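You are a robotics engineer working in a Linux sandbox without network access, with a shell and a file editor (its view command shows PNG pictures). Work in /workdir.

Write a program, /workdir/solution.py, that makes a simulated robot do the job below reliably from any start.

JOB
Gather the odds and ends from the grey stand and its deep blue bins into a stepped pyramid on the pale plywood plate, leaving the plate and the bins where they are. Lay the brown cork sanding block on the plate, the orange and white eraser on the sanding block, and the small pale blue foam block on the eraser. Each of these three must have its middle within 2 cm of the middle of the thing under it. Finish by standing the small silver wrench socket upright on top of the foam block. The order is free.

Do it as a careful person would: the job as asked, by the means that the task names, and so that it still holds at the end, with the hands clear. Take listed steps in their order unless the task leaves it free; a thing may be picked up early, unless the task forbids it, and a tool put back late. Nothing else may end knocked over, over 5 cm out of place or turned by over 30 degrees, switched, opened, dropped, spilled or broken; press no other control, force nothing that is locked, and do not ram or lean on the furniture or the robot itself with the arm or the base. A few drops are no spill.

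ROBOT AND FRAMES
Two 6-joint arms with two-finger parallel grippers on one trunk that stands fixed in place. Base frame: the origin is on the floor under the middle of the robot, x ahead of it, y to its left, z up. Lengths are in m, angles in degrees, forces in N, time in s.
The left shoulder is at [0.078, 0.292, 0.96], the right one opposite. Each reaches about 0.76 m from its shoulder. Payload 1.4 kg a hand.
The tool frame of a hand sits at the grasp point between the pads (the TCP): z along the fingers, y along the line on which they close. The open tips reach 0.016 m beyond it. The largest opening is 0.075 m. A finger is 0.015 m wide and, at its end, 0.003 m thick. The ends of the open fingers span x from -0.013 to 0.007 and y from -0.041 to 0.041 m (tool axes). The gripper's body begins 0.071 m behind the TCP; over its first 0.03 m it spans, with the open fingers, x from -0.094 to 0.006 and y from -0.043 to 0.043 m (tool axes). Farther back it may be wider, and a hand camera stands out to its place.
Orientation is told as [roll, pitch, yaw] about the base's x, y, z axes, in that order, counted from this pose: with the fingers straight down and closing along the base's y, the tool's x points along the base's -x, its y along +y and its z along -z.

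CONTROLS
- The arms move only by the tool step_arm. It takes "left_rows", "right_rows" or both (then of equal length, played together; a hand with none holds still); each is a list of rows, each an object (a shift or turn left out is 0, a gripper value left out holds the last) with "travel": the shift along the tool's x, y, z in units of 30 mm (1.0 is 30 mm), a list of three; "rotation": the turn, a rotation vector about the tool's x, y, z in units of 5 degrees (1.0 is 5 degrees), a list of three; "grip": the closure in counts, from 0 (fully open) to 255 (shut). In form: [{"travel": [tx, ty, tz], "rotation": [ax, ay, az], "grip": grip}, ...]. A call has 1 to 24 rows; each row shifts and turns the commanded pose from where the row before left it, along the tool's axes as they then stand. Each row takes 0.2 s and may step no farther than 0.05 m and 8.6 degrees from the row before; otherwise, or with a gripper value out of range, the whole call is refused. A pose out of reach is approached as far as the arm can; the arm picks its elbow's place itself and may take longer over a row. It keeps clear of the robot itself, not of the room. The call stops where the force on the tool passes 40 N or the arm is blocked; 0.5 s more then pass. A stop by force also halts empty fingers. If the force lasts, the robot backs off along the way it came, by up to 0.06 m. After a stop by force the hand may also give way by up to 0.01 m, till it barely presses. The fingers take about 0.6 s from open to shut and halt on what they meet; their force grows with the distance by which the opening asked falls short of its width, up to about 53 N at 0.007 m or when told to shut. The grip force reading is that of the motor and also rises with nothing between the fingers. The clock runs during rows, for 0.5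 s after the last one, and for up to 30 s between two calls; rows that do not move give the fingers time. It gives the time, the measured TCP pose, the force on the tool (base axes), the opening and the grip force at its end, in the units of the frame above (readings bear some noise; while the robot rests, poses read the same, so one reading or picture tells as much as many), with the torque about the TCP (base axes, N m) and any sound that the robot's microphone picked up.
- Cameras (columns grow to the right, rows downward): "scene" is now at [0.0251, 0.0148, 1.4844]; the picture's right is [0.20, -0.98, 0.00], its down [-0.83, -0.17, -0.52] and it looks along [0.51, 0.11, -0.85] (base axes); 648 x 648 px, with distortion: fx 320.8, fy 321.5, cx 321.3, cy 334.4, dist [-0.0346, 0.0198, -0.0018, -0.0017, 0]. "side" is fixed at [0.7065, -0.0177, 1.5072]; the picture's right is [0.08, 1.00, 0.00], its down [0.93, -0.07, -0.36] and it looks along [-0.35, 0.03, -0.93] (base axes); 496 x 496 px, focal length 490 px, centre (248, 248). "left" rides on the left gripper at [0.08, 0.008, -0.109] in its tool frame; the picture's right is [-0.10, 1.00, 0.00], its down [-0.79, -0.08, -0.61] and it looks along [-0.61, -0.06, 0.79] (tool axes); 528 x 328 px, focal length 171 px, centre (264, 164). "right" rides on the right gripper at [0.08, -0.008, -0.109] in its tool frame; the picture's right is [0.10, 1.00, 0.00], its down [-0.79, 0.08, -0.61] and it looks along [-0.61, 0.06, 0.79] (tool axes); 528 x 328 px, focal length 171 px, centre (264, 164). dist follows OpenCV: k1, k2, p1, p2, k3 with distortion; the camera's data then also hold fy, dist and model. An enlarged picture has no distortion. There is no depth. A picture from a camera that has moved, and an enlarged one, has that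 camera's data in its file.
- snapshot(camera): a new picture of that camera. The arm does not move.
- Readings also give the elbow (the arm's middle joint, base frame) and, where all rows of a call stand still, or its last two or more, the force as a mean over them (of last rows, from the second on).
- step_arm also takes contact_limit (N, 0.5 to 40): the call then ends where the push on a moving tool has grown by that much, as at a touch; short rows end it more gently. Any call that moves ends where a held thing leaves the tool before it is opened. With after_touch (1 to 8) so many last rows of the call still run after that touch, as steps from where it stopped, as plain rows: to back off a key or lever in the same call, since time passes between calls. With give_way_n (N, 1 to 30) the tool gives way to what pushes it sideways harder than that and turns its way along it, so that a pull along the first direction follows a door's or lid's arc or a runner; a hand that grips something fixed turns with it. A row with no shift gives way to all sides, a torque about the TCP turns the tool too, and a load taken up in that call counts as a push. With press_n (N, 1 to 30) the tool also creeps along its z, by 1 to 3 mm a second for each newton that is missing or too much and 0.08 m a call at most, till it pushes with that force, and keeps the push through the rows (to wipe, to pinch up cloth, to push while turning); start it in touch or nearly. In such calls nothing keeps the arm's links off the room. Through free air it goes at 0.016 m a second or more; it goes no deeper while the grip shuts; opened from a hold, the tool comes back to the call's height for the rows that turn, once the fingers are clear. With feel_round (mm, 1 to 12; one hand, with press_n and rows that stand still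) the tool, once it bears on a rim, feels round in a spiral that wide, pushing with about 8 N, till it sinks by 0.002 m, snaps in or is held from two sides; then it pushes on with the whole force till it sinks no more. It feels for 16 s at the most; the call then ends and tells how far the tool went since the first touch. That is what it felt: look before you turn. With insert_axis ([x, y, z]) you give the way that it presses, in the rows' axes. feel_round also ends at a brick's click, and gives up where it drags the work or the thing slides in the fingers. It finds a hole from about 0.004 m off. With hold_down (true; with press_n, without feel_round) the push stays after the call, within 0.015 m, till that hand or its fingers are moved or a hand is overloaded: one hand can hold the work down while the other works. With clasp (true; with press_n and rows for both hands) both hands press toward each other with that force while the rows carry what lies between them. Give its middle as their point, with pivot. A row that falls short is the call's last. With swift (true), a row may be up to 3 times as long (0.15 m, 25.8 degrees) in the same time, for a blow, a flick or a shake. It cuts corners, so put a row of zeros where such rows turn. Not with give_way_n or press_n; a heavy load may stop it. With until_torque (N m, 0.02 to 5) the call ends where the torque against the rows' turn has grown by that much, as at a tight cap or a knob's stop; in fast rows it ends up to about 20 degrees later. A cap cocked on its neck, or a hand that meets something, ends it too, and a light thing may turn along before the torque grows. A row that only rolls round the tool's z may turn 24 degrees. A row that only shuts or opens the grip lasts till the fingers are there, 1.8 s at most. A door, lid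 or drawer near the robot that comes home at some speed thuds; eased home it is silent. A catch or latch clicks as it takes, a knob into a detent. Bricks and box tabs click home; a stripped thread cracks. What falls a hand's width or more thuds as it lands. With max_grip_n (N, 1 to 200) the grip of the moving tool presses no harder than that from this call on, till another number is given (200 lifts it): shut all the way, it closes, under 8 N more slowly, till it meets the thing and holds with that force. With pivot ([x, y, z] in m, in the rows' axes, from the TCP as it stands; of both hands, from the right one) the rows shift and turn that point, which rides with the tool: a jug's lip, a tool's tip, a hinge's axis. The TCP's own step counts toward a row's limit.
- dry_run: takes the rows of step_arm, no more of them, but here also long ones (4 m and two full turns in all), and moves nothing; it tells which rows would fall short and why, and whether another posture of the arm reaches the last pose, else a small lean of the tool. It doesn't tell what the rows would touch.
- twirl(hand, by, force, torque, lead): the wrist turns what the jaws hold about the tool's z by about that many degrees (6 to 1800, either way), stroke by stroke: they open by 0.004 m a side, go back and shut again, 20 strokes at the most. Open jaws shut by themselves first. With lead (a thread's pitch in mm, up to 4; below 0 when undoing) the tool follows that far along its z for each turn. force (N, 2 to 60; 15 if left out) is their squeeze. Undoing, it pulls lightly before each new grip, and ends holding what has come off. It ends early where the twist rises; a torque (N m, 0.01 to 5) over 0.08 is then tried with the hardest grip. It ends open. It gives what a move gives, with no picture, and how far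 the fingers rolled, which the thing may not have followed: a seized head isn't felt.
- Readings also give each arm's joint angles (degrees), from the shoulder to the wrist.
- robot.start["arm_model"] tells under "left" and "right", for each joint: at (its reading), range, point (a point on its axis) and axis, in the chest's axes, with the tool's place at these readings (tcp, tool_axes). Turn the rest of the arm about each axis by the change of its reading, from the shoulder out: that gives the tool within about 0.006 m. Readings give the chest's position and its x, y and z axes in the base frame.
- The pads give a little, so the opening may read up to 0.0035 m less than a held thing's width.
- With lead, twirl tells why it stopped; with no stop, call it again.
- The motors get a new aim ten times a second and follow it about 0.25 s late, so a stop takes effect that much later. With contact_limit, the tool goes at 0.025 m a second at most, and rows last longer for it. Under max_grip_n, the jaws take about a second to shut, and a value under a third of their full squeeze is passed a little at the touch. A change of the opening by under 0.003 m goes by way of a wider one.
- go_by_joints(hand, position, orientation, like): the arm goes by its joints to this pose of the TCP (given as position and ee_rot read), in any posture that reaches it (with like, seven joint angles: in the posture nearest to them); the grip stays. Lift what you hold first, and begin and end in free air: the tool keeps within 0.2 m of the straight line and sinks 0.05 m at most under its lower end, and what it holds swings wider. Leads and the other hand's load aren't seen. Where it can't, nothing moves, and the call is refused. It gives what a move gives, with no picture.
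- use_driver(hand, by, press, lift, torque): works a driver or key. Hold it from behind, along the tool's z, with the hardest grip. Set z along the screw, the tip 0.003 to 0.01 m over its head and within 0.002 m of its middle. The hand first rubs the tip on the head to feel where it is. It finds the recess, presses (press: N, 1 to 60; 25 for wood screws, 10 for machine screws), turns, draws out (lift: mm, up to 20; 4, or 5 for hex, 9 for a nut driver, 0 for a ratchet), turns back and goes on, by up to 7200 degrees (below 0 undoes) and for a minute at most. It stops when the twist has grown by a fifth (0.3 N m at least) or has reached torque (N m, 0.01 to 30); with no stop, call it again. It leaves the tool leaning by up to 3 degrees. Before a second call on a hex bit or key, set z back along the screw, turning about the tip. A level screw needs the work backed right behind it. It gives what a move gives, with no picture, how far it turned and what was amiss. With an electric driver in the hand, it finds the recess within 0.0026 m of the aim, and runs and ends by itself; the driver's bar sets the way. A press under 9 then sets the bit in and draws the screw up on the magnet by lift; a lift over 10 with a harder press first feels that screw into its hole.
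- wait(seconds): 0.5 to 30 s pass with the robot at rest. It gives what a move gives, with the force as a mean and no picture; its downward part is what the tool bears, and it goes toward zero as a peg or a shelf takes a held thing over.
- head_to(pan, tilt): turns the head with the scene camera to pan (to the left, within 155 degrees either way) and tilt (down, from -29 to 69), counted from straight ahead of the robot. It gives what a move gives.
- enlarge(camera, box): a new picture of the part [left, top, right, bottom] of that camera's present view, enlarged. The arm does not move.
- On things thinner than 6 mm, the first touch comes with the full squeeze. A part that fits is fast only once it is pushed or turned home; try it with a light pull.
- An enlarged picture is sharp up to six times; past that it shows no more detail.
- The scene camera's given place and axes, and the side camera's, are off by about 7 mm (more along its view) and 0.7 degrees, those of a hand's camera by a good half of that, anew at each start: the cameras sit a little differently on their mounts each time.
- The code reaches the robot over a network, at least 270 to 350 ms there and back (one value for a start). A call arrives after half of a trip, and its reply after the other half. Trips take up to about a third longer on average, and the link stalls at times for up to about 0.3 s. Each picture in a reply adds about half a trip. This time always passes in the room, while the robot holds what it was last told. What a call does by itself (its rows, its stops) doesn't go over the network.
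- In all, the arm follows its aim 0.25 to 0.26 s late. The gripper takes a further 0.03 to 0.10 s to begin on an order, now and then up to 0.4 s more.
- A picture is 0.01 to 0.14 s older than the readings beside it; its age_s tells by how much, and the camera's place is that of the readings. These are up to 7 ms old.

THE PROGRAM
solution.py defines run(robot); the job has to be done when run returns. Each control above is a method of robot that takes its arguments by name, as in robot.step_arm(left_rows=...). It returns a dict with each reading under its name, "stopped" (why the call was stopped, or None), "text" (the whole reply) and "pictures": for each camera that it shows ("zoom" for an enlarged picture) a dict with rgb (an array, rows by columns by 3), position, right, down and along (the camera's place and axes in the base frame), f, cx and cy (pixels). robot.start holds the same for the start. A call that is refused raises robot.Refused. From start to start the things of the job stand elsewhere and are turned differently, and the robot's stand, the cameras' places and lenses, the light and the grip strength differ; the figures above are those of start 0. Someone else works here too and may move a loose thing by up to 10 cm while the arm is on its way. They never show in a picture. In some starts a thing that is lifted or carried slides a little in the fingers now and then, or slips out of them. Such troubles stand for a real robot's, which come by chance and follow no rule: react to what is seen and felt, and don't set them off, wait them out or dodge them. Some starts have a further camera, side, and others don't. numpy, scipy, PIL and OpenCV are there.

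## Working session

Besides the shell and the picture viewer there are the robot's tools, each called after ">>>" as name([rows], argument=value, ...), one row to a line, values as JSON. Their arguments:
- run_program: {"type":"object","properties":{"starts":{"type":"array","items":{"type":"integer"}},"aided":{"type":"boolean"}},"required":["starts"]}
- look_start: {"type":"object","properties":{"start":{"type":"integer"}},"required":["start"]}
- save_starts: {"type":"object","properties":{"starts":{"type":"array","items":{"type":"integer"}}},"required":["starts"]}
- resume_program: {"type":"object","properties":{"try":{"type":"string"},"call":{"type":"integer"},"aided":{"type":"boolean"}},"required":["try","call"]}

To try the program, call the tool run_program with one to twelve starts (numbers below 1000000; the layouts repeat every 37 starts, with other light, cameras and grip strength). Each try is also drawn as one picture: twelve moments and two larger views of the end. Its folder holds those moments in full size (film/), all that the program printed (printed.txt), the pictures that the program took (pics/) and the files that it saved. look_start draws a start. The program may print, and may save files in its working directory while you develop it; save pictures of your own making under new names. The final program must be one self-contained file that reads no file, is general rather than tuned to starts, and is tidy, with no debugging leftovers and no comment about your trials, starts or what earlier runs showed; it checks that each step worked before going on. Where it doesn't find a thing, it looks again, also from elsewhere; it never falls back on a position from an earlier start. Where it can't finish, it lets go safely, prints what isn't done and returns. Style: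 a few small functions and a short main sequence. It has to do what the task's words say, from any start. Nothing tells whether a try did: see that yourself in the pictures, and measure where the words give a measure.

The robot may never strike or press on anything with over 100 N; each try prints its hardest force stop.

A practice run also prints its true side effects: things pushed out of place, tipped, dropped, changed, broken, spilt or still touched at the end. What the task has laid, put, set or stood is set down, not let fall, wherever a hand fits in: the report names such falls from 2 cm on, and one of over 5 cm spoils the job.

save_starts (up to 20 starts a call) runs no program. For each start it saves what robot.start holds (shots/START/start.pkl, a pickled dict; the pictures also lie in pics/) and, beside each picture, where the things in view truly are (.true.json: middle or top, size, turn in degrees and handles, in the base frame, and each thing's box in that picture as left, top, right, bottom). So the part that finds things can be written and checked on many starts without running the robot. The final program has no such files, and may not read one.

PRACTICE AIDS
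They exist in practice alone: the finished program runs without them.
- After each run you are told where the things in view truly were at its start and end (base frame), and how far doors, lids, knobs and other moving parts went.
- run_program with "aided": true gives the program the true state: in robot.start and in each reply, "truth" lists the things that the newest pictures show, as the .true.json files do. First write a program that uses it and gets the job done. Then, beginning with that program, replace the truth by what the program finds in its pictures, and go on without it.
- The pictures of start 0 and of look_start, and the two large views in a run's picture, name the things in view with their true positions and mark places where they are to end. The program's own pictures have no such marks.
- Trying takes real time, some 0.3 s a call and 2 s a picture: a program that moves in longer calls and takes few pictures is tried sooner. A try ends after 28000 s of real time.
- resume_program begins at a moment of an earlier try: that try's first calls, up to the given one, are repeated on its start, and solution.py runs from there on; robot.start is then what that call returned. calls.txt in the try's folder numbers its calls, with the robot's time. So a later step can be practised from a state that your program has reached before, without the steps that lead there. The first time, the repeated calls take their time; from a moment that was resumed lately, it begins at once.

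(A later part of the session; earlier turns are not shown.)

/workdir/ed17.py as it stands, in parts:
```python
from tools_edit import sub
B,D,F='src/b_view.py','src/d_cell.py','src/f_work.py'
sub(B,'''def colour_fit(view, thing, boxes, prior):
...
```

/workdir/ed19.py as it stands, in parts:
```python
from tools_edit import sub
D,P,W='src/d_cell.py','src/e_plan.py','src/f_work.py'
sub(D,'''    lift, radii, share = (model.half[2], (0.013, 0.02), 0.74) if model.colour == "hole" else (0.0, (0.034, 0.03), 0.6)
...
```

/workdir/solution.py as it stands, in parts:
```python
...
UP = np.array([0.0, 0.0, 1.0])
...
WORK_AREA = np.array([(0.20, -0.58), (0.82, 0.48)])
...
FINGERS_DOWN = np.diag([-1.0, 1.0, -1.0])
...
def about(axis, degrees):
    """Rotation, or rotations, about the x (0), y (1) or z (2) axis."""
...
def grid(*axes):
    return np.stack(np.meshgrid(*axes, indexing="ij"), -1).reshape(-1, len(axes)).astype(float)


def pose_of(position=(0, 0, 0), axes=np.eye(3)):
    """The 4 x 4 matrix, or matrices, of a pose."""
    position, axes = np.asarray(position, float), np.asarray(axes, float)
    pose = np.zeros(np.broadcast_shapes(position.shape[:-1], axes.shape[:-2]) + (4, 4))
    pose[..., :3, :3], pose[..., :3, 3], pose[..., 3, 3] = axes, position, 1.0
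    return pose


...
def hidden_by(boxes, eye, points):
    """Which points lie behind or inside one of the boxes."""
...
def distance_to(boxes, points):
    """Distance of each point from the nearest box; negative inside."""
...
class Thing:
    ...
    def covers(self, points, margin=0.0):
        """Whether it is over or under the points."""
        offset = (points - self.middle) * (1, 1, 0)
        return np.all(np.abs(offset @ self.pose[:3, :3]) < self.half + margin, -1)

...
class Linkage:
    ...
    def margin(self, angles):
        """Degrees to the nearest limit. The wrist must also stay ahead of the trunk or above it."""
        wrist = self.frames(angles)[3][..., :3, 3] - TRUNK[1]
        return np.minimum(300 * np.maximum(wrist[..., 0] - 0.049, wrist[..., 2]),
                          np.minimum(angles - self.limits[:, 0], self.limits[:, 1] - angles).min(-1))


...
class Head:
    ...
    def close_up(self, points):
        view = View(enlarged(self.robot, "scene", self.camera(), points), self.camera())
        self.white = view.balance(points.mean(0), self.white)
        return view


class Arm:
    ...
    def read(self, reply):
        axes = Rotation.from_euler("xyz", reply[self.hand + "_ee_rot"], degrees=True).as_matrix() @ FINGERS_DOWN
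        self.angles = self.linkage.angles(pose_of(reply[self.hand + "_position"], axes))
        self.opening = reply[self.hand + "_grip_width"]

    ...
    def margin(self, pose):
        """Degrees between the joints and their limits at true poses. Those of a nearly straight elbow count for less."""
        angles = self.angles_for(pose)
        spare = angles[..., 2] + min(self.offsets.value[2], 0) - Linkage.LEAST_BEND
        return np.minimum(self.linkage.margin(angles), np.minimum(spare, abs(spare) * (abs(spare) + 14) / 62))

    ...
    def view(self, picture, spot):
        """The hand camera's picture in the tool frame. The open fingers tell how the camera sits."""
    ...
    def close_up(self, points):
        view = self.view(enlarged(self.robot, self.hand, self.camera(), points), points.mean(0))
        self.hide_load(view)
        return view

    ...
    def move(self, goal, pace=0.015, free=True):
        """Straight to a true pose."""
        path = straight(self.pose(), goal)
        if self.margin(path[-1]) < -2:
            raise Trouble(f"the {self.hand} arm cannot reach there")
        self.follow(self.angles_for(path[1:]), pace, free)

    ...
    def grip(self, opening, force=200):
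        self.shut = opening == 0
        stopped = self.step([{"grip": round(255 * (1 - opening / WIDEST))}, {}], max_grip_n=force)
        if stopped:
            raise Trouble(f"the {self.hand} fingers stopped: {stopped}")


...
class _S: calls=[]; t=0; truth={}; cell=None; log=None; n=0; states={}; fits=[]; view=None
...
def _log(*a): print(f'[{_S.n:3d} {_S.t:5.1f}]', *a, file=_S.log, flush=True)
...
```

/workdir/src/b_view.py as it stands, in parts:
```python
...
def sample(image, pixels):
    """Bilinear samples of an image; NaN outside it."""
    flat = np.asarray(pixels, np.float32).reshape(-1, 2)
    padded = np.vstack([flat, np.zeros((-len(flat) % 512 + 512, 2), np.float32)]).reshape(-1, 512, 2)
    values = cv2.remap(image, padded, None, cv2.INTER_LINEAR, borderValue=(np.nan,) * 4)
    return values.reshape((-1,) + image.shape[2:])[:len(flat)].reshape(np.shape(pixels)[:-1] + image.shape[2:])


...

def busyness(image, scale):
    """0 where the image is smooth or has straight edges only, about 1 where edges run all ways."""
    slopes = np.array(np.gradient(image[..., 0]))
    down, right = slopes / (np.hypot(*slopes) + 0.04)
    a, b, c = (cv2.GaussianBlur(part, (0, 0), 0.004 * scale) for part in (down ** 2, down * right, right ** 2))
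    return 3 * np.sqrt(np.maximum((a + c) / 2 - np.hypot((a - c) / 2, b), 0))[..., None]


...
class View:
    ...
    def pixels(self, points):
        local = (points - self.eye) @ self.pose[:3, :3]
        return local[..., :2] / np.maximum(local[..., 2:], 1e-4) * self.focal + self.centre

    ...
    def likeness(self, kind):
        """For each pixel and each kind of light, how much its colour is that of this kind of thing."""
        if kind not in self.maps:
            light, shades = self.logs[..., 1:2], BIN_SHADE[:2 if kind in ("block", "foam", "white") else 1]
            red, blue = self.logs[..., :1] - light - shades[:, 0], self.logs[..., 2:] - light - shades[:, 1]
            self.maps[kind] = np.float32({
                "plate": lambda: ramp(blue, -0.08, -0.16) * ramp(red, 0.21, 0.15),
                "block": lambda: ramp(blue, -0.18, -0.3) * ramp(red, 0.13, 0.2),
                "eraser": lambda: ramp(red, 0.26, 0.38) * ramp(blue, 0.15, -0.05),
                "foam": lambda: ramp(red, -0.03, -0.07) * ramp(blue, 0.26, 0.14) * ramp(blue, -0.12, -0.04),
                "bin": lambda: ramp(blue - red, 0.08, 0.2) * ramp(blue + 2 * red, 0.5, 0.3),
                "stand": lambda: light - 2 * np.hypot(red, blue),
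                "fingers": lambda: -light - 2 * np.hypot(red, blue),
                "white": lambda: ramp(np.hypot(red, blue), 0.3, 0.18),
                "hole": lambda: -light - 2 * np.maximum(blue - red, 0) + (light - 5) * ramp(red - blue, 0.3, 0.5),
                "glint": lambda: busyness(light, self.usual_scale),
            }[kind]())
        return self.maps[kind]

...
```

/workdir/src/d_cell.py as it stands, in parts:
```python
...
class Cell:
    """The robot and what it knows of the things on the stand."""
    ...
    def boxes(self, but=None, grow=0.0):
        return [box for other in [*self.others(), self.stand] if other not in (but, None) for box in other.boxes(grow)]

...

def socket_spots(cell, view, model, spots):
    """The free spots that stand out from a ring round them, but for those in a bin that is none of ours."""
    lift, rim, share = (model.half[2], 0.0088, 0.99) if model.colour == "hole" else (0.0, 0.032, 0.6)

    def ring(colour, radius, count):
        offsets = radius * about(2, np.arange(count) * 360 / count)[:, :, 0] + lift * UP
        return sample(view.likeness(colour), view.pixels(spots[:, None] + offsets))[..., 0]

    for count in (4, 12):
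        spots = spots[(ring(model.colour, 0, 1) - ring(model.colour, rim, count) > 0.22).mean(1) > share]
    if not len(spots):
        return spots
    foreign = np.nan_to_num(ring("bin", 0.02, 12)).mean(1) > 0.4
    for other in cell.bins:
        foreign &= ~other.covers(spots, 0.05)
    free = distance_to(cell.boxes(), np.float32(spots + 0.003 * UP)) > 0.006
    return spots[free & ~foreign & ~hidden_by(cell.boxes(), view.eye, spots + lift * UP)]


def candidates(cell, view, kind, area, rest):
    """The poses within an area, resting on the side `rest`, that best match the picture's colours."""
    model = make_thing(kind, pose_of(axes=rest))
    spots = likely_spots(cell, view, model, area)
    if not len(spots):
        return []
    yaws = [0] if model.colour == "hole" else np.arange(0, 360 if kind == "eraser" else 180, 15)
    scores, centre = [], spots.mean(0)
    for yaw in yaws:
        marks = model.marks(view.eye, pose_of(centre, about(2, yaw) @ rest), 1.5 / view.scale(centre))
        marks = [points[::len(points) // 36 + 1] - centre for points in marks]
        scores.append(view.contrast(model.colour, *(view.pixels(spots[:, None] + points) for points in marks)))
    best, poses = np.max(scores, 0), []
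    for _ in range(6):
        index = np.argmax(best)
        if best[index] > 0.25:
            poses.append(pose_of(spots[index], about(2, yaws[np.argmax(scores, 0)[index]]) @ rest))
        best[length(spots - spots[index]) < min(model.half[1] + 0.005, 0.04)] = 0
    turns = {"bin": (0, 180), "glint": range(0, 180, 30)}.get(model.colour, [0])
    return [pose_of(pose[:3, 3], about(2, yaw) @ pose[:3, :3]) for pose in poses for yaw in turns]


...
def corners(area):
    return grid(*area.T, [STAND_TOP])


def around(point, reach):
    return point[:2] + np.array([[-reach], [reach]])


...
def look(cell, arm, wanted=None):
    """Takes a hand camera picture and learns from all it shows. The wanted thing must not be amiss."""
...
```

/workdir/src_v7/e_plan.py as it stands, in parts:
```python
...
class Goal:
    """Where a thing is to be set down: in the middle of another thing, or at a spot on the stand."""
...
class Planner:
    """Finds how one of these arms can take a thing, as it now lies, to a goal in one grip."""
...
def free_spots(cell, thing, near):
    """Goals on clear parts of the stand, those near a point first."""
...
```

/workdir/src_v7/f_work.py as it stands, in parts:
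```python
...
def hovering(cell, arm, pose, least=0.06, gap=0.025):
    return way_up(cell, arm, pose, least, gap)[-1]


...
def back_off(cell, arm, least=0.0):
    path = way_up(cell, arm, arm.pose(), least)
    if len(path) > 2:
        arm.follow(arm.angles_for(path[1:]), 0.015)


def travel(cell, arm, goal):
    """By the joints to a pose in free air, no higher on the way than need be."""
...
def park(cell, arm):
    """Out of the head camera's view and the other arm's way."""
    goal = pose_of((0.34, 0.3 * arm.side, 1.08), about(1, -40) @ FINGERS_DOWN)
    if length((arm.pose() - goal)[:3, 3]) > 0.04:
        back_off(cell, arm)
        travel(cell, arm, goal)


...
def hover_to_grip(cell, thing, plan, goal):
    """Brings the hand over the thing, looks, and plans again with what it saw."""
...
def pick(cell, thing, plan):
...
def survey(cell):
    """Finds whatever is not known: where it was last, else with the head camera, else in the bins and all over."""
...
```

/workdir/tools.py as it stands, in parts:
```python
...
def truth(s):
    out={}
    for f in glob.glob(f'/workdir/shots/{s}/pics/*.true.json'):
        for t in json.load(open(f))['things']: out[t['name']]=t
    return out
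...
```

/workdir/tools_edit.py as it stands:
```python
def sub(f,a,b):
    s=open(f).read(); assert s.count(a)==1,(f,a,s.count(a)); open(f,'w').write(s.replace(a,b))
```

View /tmp/lv.png

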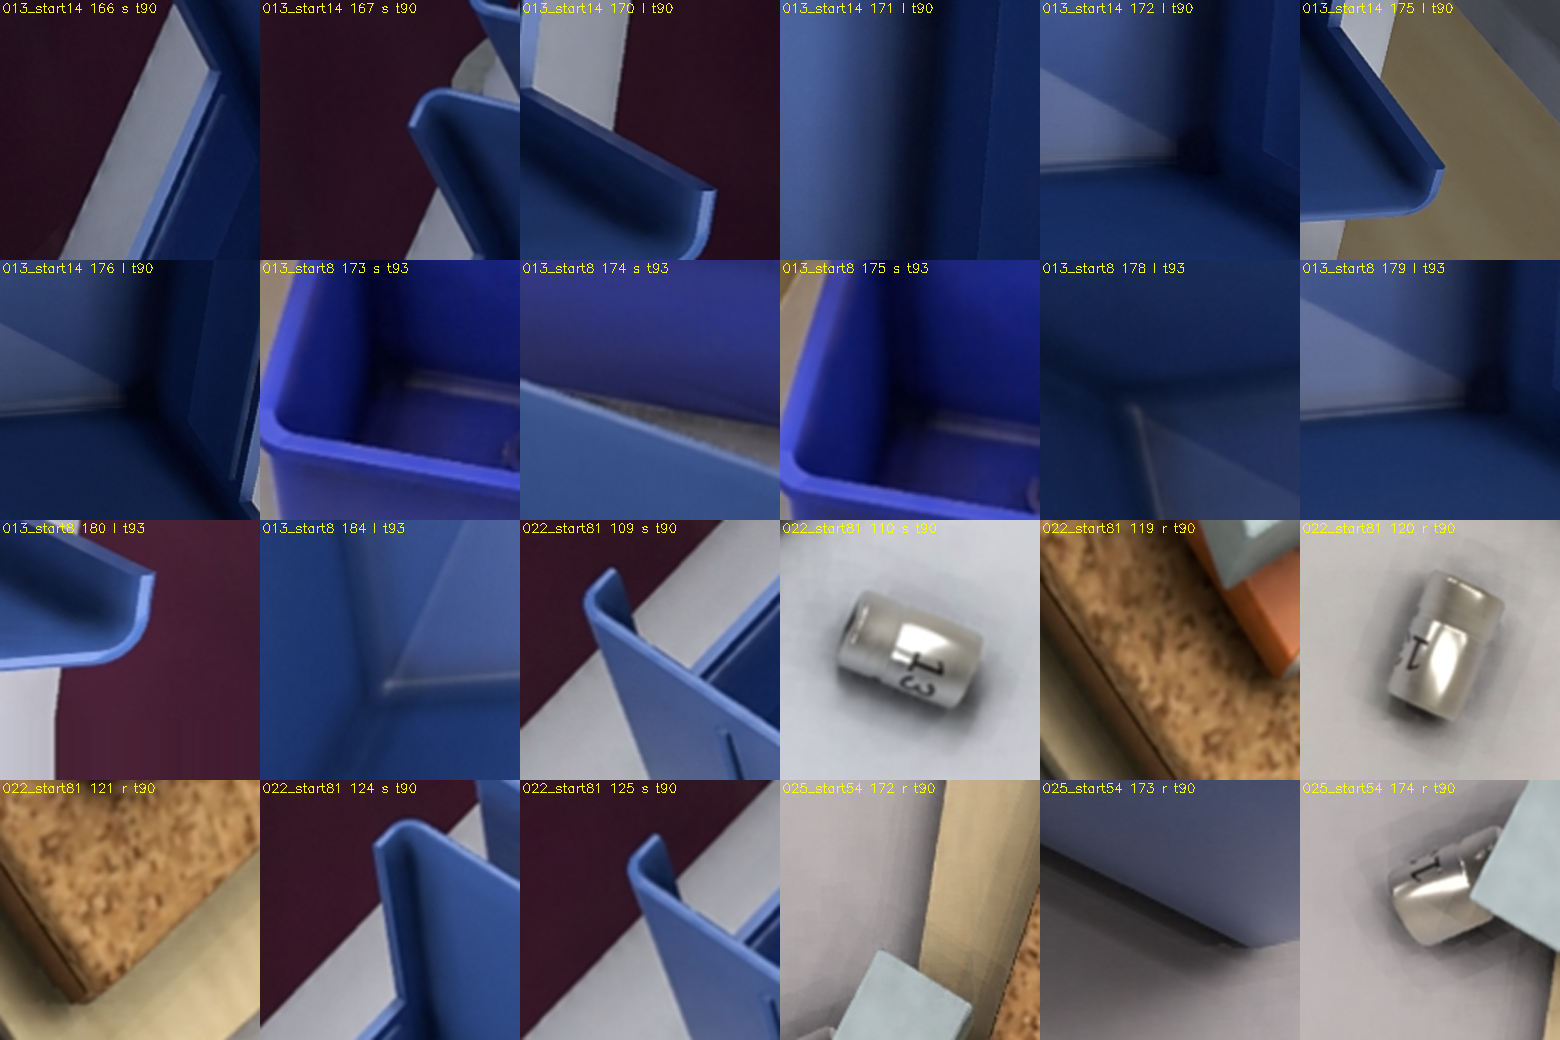

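```bash
cd /workdir && cat > ed20.py <<'E'
from tools_edit import sub
B,D,P,W='src/b_view.py','src/d_cell.py','src/e_plan.py','src/f_work.py'
s=open(D).read(); a=s.index('def socket_spots'); b=s.index('def candidates')
s=s[:a]+'''def socket_spots(cell, view, model, spots):
    """The free spots that stand out most from a ring round them, but for those in a bin that is none of ours."""
    lift, rim, most = (model.half[2], 0.0088, 30) if model.colour == "hole" else (0.0, 0.028, 300)

    def ring(colour, radius, count):
        offsets = radius * about(2, np.arange(count) * 360 / count)[:, :, 0] + lift * UP
        return sample(view.likeness(colour), view.pixels(spots[:, None] + offsets))[..., 0]

    def relief(count):
        return np.sort(ring(model.colour, 0, 1) - ring(model.colour, rim, count), 1)[:, 0 if lift else count // 3]

    spots = spots[relief(4) > 0.2]
    if not len(spots):
        return spots
    foreign = np.nan_to_num(ring("bin", 0.02, 12)).mean(1) > 0.4
    for other in cell.bins:
        foreign &= ~other.covers(spots, 0.05)
    free = distance_to(cell.boxes(), np.float32(spots + 0.003 * UP)) > 0.006
    scores = np.where(free & ~foreign & ~hidden_by(cell.boxes(), view.eye, spots + lift * UP), relief(12), 0)
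    best = np.argsort(-scores)[:most]
    return spots[best[scores[best] > 0.2]]


'''+s[b:]
open(D,'w').write(s)
sub(B,'''def busyness(image, scale):
    """0 where the image is smooth or has straight edges only, about 1 where edges run all ways."""
    slopes = np.array(np.gradient(image[..., 0]))
    down, right = slopes / (np.hypot(*slopes) + 0.04)
''','''def busyness(image, weight, scale):
    """0 where the image is smooth or has straight edges only, about 1 where weighty edges run all ways."""
    slopes = np.array(np.gradient(image[..., 0]))
    down, right = slopes / (np.hypot(*slopes) + 0.04) * cv2.erode(np.nan_to_num(weight[..., 0]), np.ones((5, 5)))
''')
sub(B,'busyness(light, self.usual_scale)','busyness(light, self.likeness("white"), self.usual_scale)')
E
python ed20.py; python t58.py 0 > o1.txt & python t58.py 1 > o2.txt; wait; cat o1.txt o2.txt | grep -v 'left rank 9'
cat > tail_exp.py <<'E'


def _socket_truth(cell):
    t = _S.truth['socket']; return t, np.array(t['centre']) + _S.off
def _run(robot):
    cell = Cell(robot); survey(cell); _S.off = cell.things['plate'].middle - _S.truth['plate']['centre']
    thing = cell.things['socket']; goal = Goal(cell.things['plate'])
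    plan = hover_to_grip(cell, thing, Planner(cell, thing, cell.arms).plan(goal), goal)
    arm = pick(cell, thing, plan)
    arm.close_up((arm.pose() @ arm.held.pose)[None, :3, 3] + grid(*[(-.015, .015)] * 3))
    spot = max(list(free_spots(cell, arm.held, cell.stand.middle))[:4], key=lambda g: distance_to(cell.boxes(), np.float32([g.spot + .003 * UP]))[0]).spot
    travel(cell, arm, pose_of(spot + .085 * UP, about(1, -40) @ FINGERS_DOWN))
    arm.move(pose_of(spot + .035 * UP, about(1, -48) @ FINGERS_DOWN))
    arm.grip(0.06); arm.held = None; robot.wait(seconds=3); back_off(cell, arm, 0.05)
    for a in cell.arms: park(cell, a)
    cell.head.close_up(corners(WORK_AREA)); t, p = _socket_truth(cell); _log('LIES', t)
    cell.head.close_up(corners(around(p, .06)))
    for yaw in (-70, -25, 20, 65):
        try:
            pose = pose_of(p + (.06 if yaw % 2 else .15) * UP, about(2, yaw) @ FINGERS_DOWN)
            if arm.margin(pose) < 2: continue
            travel(cell, arm, hovering(cell, arm, pose, 0)); look(cell, arm)
            arm.close_up(corners(around(p, .04)))
        except Trouble as e: _log('T', e)
    park(cell, arm)
E
./build.sh && cat tail_exp.py >> solution.py
```

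```text
027_start68 3 head rank 9 [] [575. -63. 614.]
027_start59 3 head rank 9 ['1.61'] [ 434. -200.  614.]
026_start53 3 head rank 1 ['1.86', '1.62'] [424. -47. 614.]
022_start46 3 head rank 9 [] [536.  17. 614.]
021_start57 3 head rank 1 ['1.69', '1.60'] [ 514. -147.  614.]
013_start14 3 head rank 9 [] [ 527. -107.  614.]
head 38 ranks [32  2  0  0  0  0  0  0  0  4] false finds 0.45
hand 45 ranks [37  0  0  0  0  0  0  0  0  8] false finds 0.11
time 40.98022770881653
027_start67 3 head rank 9 [] [ 455. -193.  614.]
027_start65 3 head rank 9 ['1.63'] [ 440. -193.  614.]
021_start34 3 head rank 1 ['1.73', '1.54'] [ 339. -105.  614.]
021_start31 3 head rank 9 ['1.75', '1.64'] [576. -71. 614.]
020_start30 3 head rank 9 [] [ 454. -193.  614.]
012_start4 3 head rank 2 ['1.75', '1.41', '1.34'] [386. -35. 614.]
head 31 ranks [25  1  1  0  0  0  0  0  0  4] false finds 0.32
hand 51 ranks [44  0  0  0  0  0  0  0  0  7] false finds 0.14
time 37.90822720527649
1965 solution.py
```

>>> run_program(starts=[3,8,16,19,28,33,40,51], aided=true)

```text
start 3: the program crashed; ended at 41 s after 20 calls; force stops 0; side effects: socket is still touched; picture: runs/028_start3/film.png
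truly, at the start (base frame, m): sanding block middle [0.618, 0.018, 0.615], turned 180.0 degrees; plywood hatch blank middle [0.358, 0.033, 0.606], turned -146.0 degrees; eraser middle [0.387, 0.264, 0.61], turned 180.0 degrees; foam offcut middle [0.557, 0.244, 0.615], turned 180.0 degrees; wrench socket middle [0.443, -0.125, 0.614], turned -128.0 degrees; tubing bin middle [0.387, 0.264, 0.662], turned 180.0 degrees; spares bin middle [0.557, 0.264, 0.662], turned 180.0 degrees; maroon dust sheet middle [0.297, 0.501, 0.67], its own corners [[0.621, 0.532, 0.372], [-0.008, 0.516, 0.382], [-0.042, 0.474, 0.484], [0.616, 0.474, 0.492]], 7% lying open
truly, at the end (base frame, m): sanding block middle [0.618, 0.018, 0.615], turned 180.0 degrees; plywood hatch blank middle [0.358, 0.033, 0.606], turned -146.0 degrees; eraser middle [0.387, 0.264, 0.61], turned 180.0 degrees; foam offcut middle [0.557, 0.244, 0.615], turned 180.0 degrees; wrench socket middle [0.57, 0.044, 0.651], turned -112.0 degrees; spares bin middle [0.557, 0.264, 0.662], turned 180.0 degrees; tubing bin middle [0.387, 0.264, 0.662], turned 180.0 degrees; spanner middle [0.788, 0.254, 0.608], turned -92.0 degrees; blue parts bin middle [0.786, 0.269, 0.637], turned -169.0 degrees
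Traceback (most recent call last):
  File "solution.py", line 1963, in run
    try: _run(_Robot(robot))
         ~~~~^^^^^^^^^^^^^^^
  File "solution.py", line 1977, in _run
    travel(cell, arm, pose_of(spot + .085 * UP, about(1, -40) @ FINGERS_DOWN))
    ~~~~~~^^^^^^^^^^^^^^^^^^^^^^^^^^^^^^^^^^^^^^^^^^^^^^^^^^^^^^^^^^^^^^^^^^^^
  File "solution.py", line 1529, in travel
    return arm.follow(np.vstack([arm.angles_for(straight(start, up)), sweep, arm.angles_for(straight(over, goal))]))
           ~~~~~~~~~~^^^^^^^^^^^^^^^^^^^^^^^^^^^^^^^^^^^^^^^^^^^^^^^^^^^^^^^^^^^^^^^^^^^^^^^^^^^^^^^^^^^^^^^^^^^^^^^
  File "solution.py", line 1887, in <lambda>
    new = lambda *a, **k: w(old, *a, **k)
                          ~^^^^^^^^^^^^^^
  File "solution.py", line 1918, in _
    try: old(arm, path, pace, free)
         ~~~^^^^^^^^^^^^^^^^^^^^^^^
  File "solution.py", line 826, in follow
    raise Trouble(f"the {self.hand} arm stopped: {stopped or 'held up'}")
solmod.Trouble: the right arm stopped: held up

start 8: the program crashed; ended at 70 s after 33 calls; force stops 0; side effects: socket tipped; picture: runs/028_start8/film.png
truly, at the start (base frame, m): sanding block middle [0.648, -0.02, 0.615], turned -180.0 degrees; plywood hatch blank middle [0.476, 0.058, 0.606], turned -174.0 degrees; eraser middle [0.387, 0.258, 0.61], turned -180.0 degrees; foam offcut middle [0.557, 0.238, 0.615], turned -180.0 degrees; wrench socket middle [0.521, -0.058, 0.614], turned -128.0 degrees; tubing bin middle [0.387, 0.258, 0.662], turned -180.0 degrees; spares bin middle [0.557, 0.258, 0.662], turned -180.0 degrees; maroon dust sheet middle [0.296, 0.501, 0.67], its own corners [[0.621, 0.533, 0.372], [-0.008, 0.516, 0.382], [-0.043, 0.474, 0.484], [0.615, 0.474, 0.492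]], 7% lying open; blue parts bin middle [0.786, 0.263, 0.637], turned -169.0 degrees; spanner middle [0.788, 0.248, 0.608], turned -92.0 degrees
truly, at the end (base frame, m): sanding block middle [0.648, -0.02, 0.615], turned -180.0 degrees; plywood hatch blank middle [0.476, 0.058, 0.606], turned -174.0 degrees; eraser middle [0.387, 0.258, 0.61], turned -180.0 degrees; foam offcut middle [0.557, 0.238, 0.615], turned -180.0 degrees; wrench socket middle [0.565, 0.006, 0.608], turned -167.0 degrees; spares bin middle [0.557, 0.258, 0.662], turned -180.0 degrees; tubing bin middle [0.387, 0.258, 0.662], turned -180.0 degrees; spanner middle [0.788, 0.248, 0.608], turned -92.0 degrees; blue parts bin middle [0.786, 0.263, 0.637], turned -169.0 degrees
Traceback (most recent call last):
  File "solution.py", line 1963, in run
    try: _run(_Robot(robot))
         ~~~~^^^^^^^^^^^^^^^
  File "solution.py", line 1977, in _run
    travel(cell, arm, pose_of(spot + .085 * UP, about(1, -40) @ FINGERS_DOWN))
    ~~~~~~^^^^^^^^^^^^^^^^^^^^^^^^^^^^^^^^^^^^^^^^^^^^^^^^^^^^^^^^^^^^^^^^^^^^
  File "solution.py", line 1529, in travel
    return arm.follow(np.vstack([arm.angles_for(straight(start, up)), sweep, arm.angles_for(straight(over, goal))]))
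           ~~~~~~~~~~^^^^^^^^^^^^^^^^^^^^^^^^^^^^^^^^^^^^^^^^^^^^^^^^^^^^^^^^^^^^^^^^^^^^^^^^^^^^^^^^^^^^^^^^^^^^^^^
  File "solution.py", line 1887, in <lambda>
    new = lambda *a, **k: w(old, *a, **k)
                          ~^^^^^^^^^^^^^^
  File "solution.py", line 1918, in _
    try: old(arm, path, pace, free)
         ~~~^^^^^^^^^^^^^^^^^^^^^^^
  File "solution.py", line 826, in follow
    raise Trouble(f"the {self.hand} arm stopped: {stopped or 'held up'}")
solmod.Trouble: the right arm stopped: stopped in row 11 (right hand): the held thing left the tool; the commanded pose is now the measured one

start 16: the program crashed; ended at 42 s after 21 calls; force stops 0; side effects: socket is still touched; picture: runs/028_start16/film.png
truly, at the start (base frame, m): sanding block middle [0.563, 0.036, 0.615], turned 180.0 degrees; plywood hatch blank middle [0.309, 0.064, 0.606], turned 32.0 degrees; eraser middle [0.337, 0.275, 0.61], turned 180.0 degrees; foam offcut middle [0.507, 0.255, 0.615], turned 180.0 degrees; wrench socket middle [0.416, -0.045, 0.614], turned 86.0 degrees; spares bin middle [0.507, 0.275, 0.662], turned 180.0 degrees; tubing bin middle [0.337, 0.275, 0.662], turned 180.0 degrees; maroon dust sheet middle [0.247, 0.501, 0.67], its own corners [[0.571, 0.532, 0.372], [-0.058, 0.516, 0.382], [-0.092, 0.474, 0.484], [0.566, 0.474, 0.492]], 7% lying open; blue parts bin middle [0.736, 0.28, 0.637], turned -169.0 degrees; spanner middle [0.738, 0.265, 0.608], turned -92.0 degrees
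truly, at the end (base frame, m): sanding block middle [0.563, 0.036, 0.615], turned 180.0 degrees; plywood hatch blank middle [0.309, 0.064, 0.606], turned 32.0 degrees; eraser middle [0.337, 0.275, 0.61], turned 180.0 degrees; foam offcut middle [0.507, 0.255, 0.615], turned 180.0 degrees; wrench socket middle [0.518, 0.098, 0.653], turned 87.0 degrees; spares bin middle [0.507, 0.275, 0.662], turned 180.0 degrees; tubing bin middle [0.337, 0.275, 0.662], turned 180.0 degrees; spanner middle [0.738, 0.265, 0.608], turned -92.0 degrees; blue parts bin middle [0.736, 0.28, 0.637], turned -169.0 degrees
Traceback (most recent call last):
  File "solution.py", line 1963, in run
    try: _run(_Robot(robot))
         ~~~~^^^^^^^^^^^^^^^
  File "solution.py", line 1977, in _run
    travel(cell, arm, pose_of(spot + .085 * UP, about(1, -40) @ FINGERS_DOWN))
    ~~~~~~^^^^^^^^^^^^^^^^^^^^^^^^^^^^^^^^^^^^^^^^^^^^^^^^^^^^^^^^^^^^^^^^^^^^
  File "solution.py", line 1529, in travel
    return arm.follow(np.vstack([arm.angles_for(straight(start, up)), sweep, arm.angles_for(straight(over, goal))]))
           ~~~~~~~~~~^^^^^^^^^^^^^^^^^^^^^^^^^^^^^^^^^^^^^^^^^^^^^^^^^^^^^^^^^^^^^^^^^^^^^^^^^^^^^^^^^^^^^^^^^^^^^^^
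  File "solution.py", line 1887, in <lambda>
    new = lambda *a, **k: w(old, *a, **k)
                          ~^^^^^^^^^^^^^^
  File "solution.py", line 1918, in _
    try: old(arm, path, pace, free)
         ~~~^^^^^^^^^^^^^^^^^^^^^^^
  File "solution.py", line 826, in follow
    raise Trouble(f"the {self.hand} arm stopped: {stopped or 'held up'}")
solmod.Trouble: the right arm stopped: held up

start 19: the program crashed; ended at 41 s after 20 calls; force stops 0; side effects: socket is still touched; picture: runs/028_start19/film.png
truly, at the start (base frame, m): sanding block middle [0.687, -0.048, 0.615], turned 180.0 degrees; plywood hatch blank middle [0.504, -0.012, 0.606], turned -136.0 degrees; eraser middle [0.387, 0.284, 0.61], turned 180.0 degrees; foam offcut middle [0.557, 0.264, 0.615], turned 180.0 degrees; wrench socket middle [0.427, -0.126, 0.614], turned 167.0 degrees; tubing bin middle [0.387, 0.284, 0.662], turned 180.0 degrees; spares bin middle [0.557, 0.284, 0.662], turned 180.0 degrees; maroon dust sheet middle [0.297, 0.501, 0.67], its own corners [[0.621, 0.532, 0.372], [-0.008, 0.516, 0.382], [-0.042, 0.474, 0.484], [0.616, 0.474, 0.492]], 7% lying open; blue parts bin middle [0.786, 0.289, 0.637], turned -169.0 degrees; spanner middle [0.788, 0.274, 0.608], turned -92.0 degrees
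truly, at the end (base frame, m): sanding block middle [0.687, -0.048, 0.615], turned 180.0 degrees; plywood hatch blank middle [0.504, -0.012, 0.606], turned -136.0 degrees; eraser middle [0.387, 0.284, 0.61], turned 180.0 degrees; foam offcut middle [0.557, 0.264, 0.615], turned 180.0 degrees; wrench socket middle [0.549, 0.078, 0.658], turned 169.0 degrees; spares bin middle [0.557, 0.284, 0.662], turned 180.0 degrees; tubing bin middle [0.387, 0.284, 0.662], turned 180.0 degrees; spanner middle [0.788, 0.274, 0.608], turned -92.0 degrees; blue parts bin middle [0.786, 0.289, 0.637], turned -169.0 degrees
Traceback (most recent call last):
  File "solution.py", line 1963, in run
    try: _run(_Robot(robot))
         ~~~~^^^^^^^^^^^^^^^
  File "solution.py", line 1978, in _run
    arm.move(pose_of(spot + .035 * UP, about(1, -48) @ FINGERS_DOWN))
    ~~~~~~~~^^^^^^^^^^^^^^^^^^^^^^^^^^^^^^^^^^^^^^^^^^^^^^^^^^^^^^^^^
  File "solution.py", line 837, in move
    raise Trouble(f"the {self.hand} arm cannot reach there")
solmod.Trouble: the right arm cannot reach there

start 28: the program crashed; ended at 42 s after 20 calls; force stops 0; side effects: socket is still touched; picture: runs/028_start28/film.png
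truly, at the start (base frame, m): sanding block middle [0.685, -0.042, 0.615], turned 180.0 degrees; plywood hatch blank middle [0.476, 0.067, 0.606], turned -29.0 degrees; eraser middle [0.387, 0.276, 0.61], turned 180.0 degrees; foam offcut middle [0.557, 0.256, 0.615], turned 180.0 degrees; wrench socket middle [0.437, -0.189, 0.614], turned 51.0 degrees; tubing bin middle [0.387, 0.276, 0.662], turned 180.0 degrees; spares bin middle [0.557, 0.276, 0.662], turned 180.0 degrees; maroon dust sheet middle [0.297, 0.501, 0.67], its own corners [[0.621, 0.532, 0.372], [-0.008, 0.516, 0.382], [-0.042, 0.474, 0.484], [0.616, 0.474, 0.492]], 7% lying open
truly, at the end (base frame, m): sanding block middle [0.685, -0.042, 0.615], turned 180.0 degrees; plywood hatch blank middle [0.476, 0.067, 0.606], turned -29.0 degrees; eraser middle [0.387, 0.276, 0.61], turned 180.0 degrees; foam offcut middle [0.557, 0.256, 0.615], turned 180.0 degrees; wrench socket middle [0.561, 0.039, 0.643], turned 62.0 degrees; spares bin middle [0.557, 0.276, 0.662], turned 180.0 degrees; tubing bin middle [0.387, 0.276, 0.662], turned 180.0 degrees; spanner middle [0.788, 0.266, 0.608], turned -92.0 degrees; blue parts bin middle [0.786, 0.281, 0.637], turned -169.0 degrees
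Traceback (most recent call last):
  File "solution.py", line 1963, in run
    try: _run(_Robot(robot))
         ~~~~^^^^^^^^^^^^^^^
  File "solution.py", line 1977, in _run
    travel(cell, arm, pose_of(spot + .085 * UP, about(1, -40) @ FINGERS_DOWN))
    ~~~~~~^^^^^^^^^^^^^^^^^^^^^^^^^^^^^^^^^^^^^^^^^^^^^^^^^^^^^^^^^^^^^^^^^^^^
  File "solution.py", line 1529, in travel
    return arm.follow(np.vstack([arm.angles_for(straight(start, up)), sweep, arm.angles_for(straight(over, goal))]))
           ~~~~~~~~~~^^^^^^^^^^^^^^^^^^^^^^^^^^^^^^^^^^^^^^^^^^^^^^^^^^^^^^^^^^^^^^^^^^^^^^^^^^^^^^^^^^^^^^^^^^^^^^^
  File "solution.py", line 1887, in <lambda>
    new = lambda *a, **k: w(old, *a, **k)
                          ~^^^^^^^^^^^^^^
  File "solution.py", line 1918, in _
    try: old(arm, path, pace, free)
         ~~~^^^^^^^^^^^^^^^^^^^^^^^
  File "solution.py", line 826, in follow
    raise Trouble(f"the {self.hand} arm stopped: {stopped or 'held up'}")
solmod.Trouble: the right arm stopped: held up

start 33: the program crashed; ended at 41 s after 21 calls; force stops 0; side effects: socket tipped; socket is still touched; shelf bin is still touched; picture: runs/028_start33/film.png
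truly, at the start (base frame, m): sanding block middle [0.567, -0.101, 0.615], turned 180.0 degrees; plywood hatch blank middle [0.332, -0.064, 0.606], turned 157.0 degrees; eraser middle [0.337, 0.155, 0.61], turned 180.0 degrees; foam offcut middle [0.507, 0.135, 0.615], turned 180.0 degrees; wrench socket middle [0.505, -0.183, 0.614], turned -150.0 degrees; tubing bin middle [0.337, 0.155, 0.662], turned 180.0 degrees; spares bin middle [0.507, 0.155, 0.662], turned 180.0 degrees; maroon dust sheet middle [0.247, 0.501, 0.67], its own corners [[0.571, 0.532, 0.372], [-0.058, 0.516, 0.382], [-0.092, 0.474, 0.484], [0.566, 0.474, 0.492]], 7% lying open; blue parts bin middle [0.736, 0.16, 0.637], turned -169.0 degrees
truly, at the end (base frame, m): sanding block middle [0.567, -0.101, 0.615], turned 180.0 degrees; plywood hatch blank middle [0.332, -0.064, 0.606], turned 157.0 degrees; eraser middle [0.337, 0.155, 0.61], turned 180.0 degrees; foam offcut middle [0.521, 0.151, 0.615], turned -177.0 degrees; wrench socket middle [0.578, 0.023, 0.675], turned -140.0 degrees; spares bin middle [0.52, 0.171, 0.662], turned -177.0 degrees; spanner middle [0.738, 0.145, 0.608], turned -92.0 degrees; blue parts bin middle [0.736, 0.16, 0.637], turned -169.0 degrees; tubing bin middle [0.337, 0.155, 0.662], turned 180.0 degrees
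Traceback (most recent call last):
  File "solution.py", line 1963, in run
    try: _run(_Robot(robot))
         ~~~~^^^^^^^^^^^^^^^
  File "solution.py", line 1978, in _run
    arm.move(pose_of(spot + .035 * UP, about(1, -48) @ FINGERS_DOWN))
    ~~~~~~~~^^^^^^^^^^^^^^^^^^^^^^^^^^^^^^^^^^^^^^^^^^^^^^^^^^^^^^^^^
  File "solution.py", line 838, in move
    self.follow(self.angles_for(path[1:]), pace, free)
    ~~~~~~~~~~~^^^^^^^^^^^^^^^^^^^^^^^^^^^^^^^^^^^^^^^
  File "solution.py", line 1887, in <lambda>
    new = lambda *a, **k: w(old, *a, **k)
                          ~^^^^^^^^^^^^^^
  File "solution.py", line 1918, in _
    try: old(arm, path, pace, free)
         ~~~^^^^^^^^^^^^^^^^^^^^^^^
  File "solution.py", line 826, in follow
    raise Trouble(f"the {self.hand} arm stopped: {stopped or 'held up'}")
solmod.Trouble: the right arm stopped: held up

start 40: the program crashed; ended at 43 s after 21 calls; force stops 0; side effects: socket is still touched; picture: runs/028_start40/film.png
truly, at the start (base frame, m): sanding block middle [0.618, 0.018, 0.615], turned 180.0 degrees; plywood hatch blank middle [0.358, 0.033, 0.606], turned -146.0 degrees; eraser middle [0.387, 0.264, 0.61], turned 180.0 degrees; foam offcut middle [0.557, 0.244, 0.615], turned 180.0 degrees; wrench socket middle [0.443, -0.125, 0.614], turned -128.0 degrees; tubing bin middle [0.387, 0.264, 0.662], turned 180.0 degrees; spares bin middle [0.557, 0.264, 0.662], turned 180.0 degrees; maroon dust sheet middle [0.297, 0.501, 0.67], its own corners [[0.621, 0.532, 0.372], [-0.008, 0.516, 0.382], [-0.042, 0.474, 0.484], [0.616, 0.474, 0.492]], 7% lying open
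truly, at the end (base frame, m): sanding block middle [0.618, 0.018, 0.615], turned 180.0 degrees; plywood hatch blank middle [0.358, 0.033, 0.606], turned -146.0 degrees; eraser middle [0.387, 0.264, 0.61], turned 180.0 degrees; foam offcut middle [0.557, 0.244, 0.615], turned 180.0 degrees; wrench socket middle [0.557, 0.068, 0.632], turned -115.0 degrees; spares bin middle [0.557, 0.264, 0.662], turned 180.0 degrees; tubing bin middle [0.387, 0.264, 0.662], turned 180.0 degrees; spanner middle [0.788, 0.254, 0.608], turned -92.0 degrees; blue parts bin middle [0.786, 0.269, 0.637], turned -169.0 degrees
Traceback (most recent call last):
  File "solution.py", line 1963, in run
    try: _run(_Robot(robot))
         ~~~~^^^^^^^^^^^^^^^
  File "solution.py", line 1977, in _run
    travel(cell, arm, pose_of(spot + .085 * UP, about(1, -40) @ FINGERS_DOWN))
    ~~~~~~^^^^^^^^^^^^^^^^^^^^^^^^^^^^^^^^^^^^^^^^^^^^^^^^^^^^^^^^^^^^^^^^^^^^
  File "solution.py", line 1529, in travel
    return arm.follow(np.vstack([arm.angles_for(straight(start, up)), sweep, arm.angles_for(straight(over, goal))]))
           ~~~~~~~~~~^^^^^^^^^^^^^^^^^^^^^^^^^^^^^^^^^^^^^^^^^^^^^^^^^^^^^^^^^^^^^^^^^^^^^^^^^^^^^^^^^^^^^^^^^^^^^^^
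  File "solution.py", line 1887, in <lambda>
    new = lambda *a, **k: w(old, *a, **k)
                          ~^^^^^^^^^^^^^^
  File "solution.py", line 1918, in _
    try: old(arm, path, pace, free)
         ~~~^^^^^^^^^^^^^^^^^^^^^^^
  File "solution.py", line 826, in follow
    raise Trouble(f"the {self.hand} arm stopped: {stopped or 'held up'}")
solmod.Trouble: the right arm stopped: held up

start 51: the program ran to its end; ended at 64 s after 31 calls; force stops 0; side effects: socket tipped; picture: runs/028_start51/film.png
truly, at the start (base frame, m): sanding block middle [0.672, -0.074, 0.615], turned 180.0 degrees; plywood hatch blank middle [0.383, -0.071, 0.606], turned -5.0 degrees; eraser middle [0.337, 0.266, 0.61], turned 180.0 degrees; foam offcut middle [0.507, 0.246, 0.615], turned 180.0 degrees; wrench socket middle [0.518, -0.1, 0.614], turned -80.0 degrees; tubing bin middle [0.337, 0.266, 0.662], turned 180.0 degrees; spares bin middle [0.507, 0.266, 0.662], turned 180.0 degrees; maroon dust sheet middle [0.247, 0.501, 0.67], its own corners [[0.571, 0.532, 0.372], [-0.058, 0.516, 0.382], [-0.092, 0.474, 0.484], [0.566, 0.474, 0.492]], 7% lying open; blue parts bin middle [0.736, 0.271, 0.637], turned -169.0 degrees; spanner middle [0.738, 0.256, 0.608], turned -92.0 degrees
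truly, at the end (base frame, m): sanding block middle [0.672, -0.074, 0.615], turned 180.0 degrees; plywood hatch blank middle [0.383, -0.071, 0.606], turned -5.0 degrees; eraser middle [0.337, 0.266, 0.61], turned 180.0 degrees; foam offcut middle [0.506, 0.254, 0.615], turned -179.0 degrees; wrench socket middle [0.532, 0.098, 0.608], turned -87.0 degrees; tubing bin middle [0.337, 0.266, 0.662], turned 180.0 degrees
```

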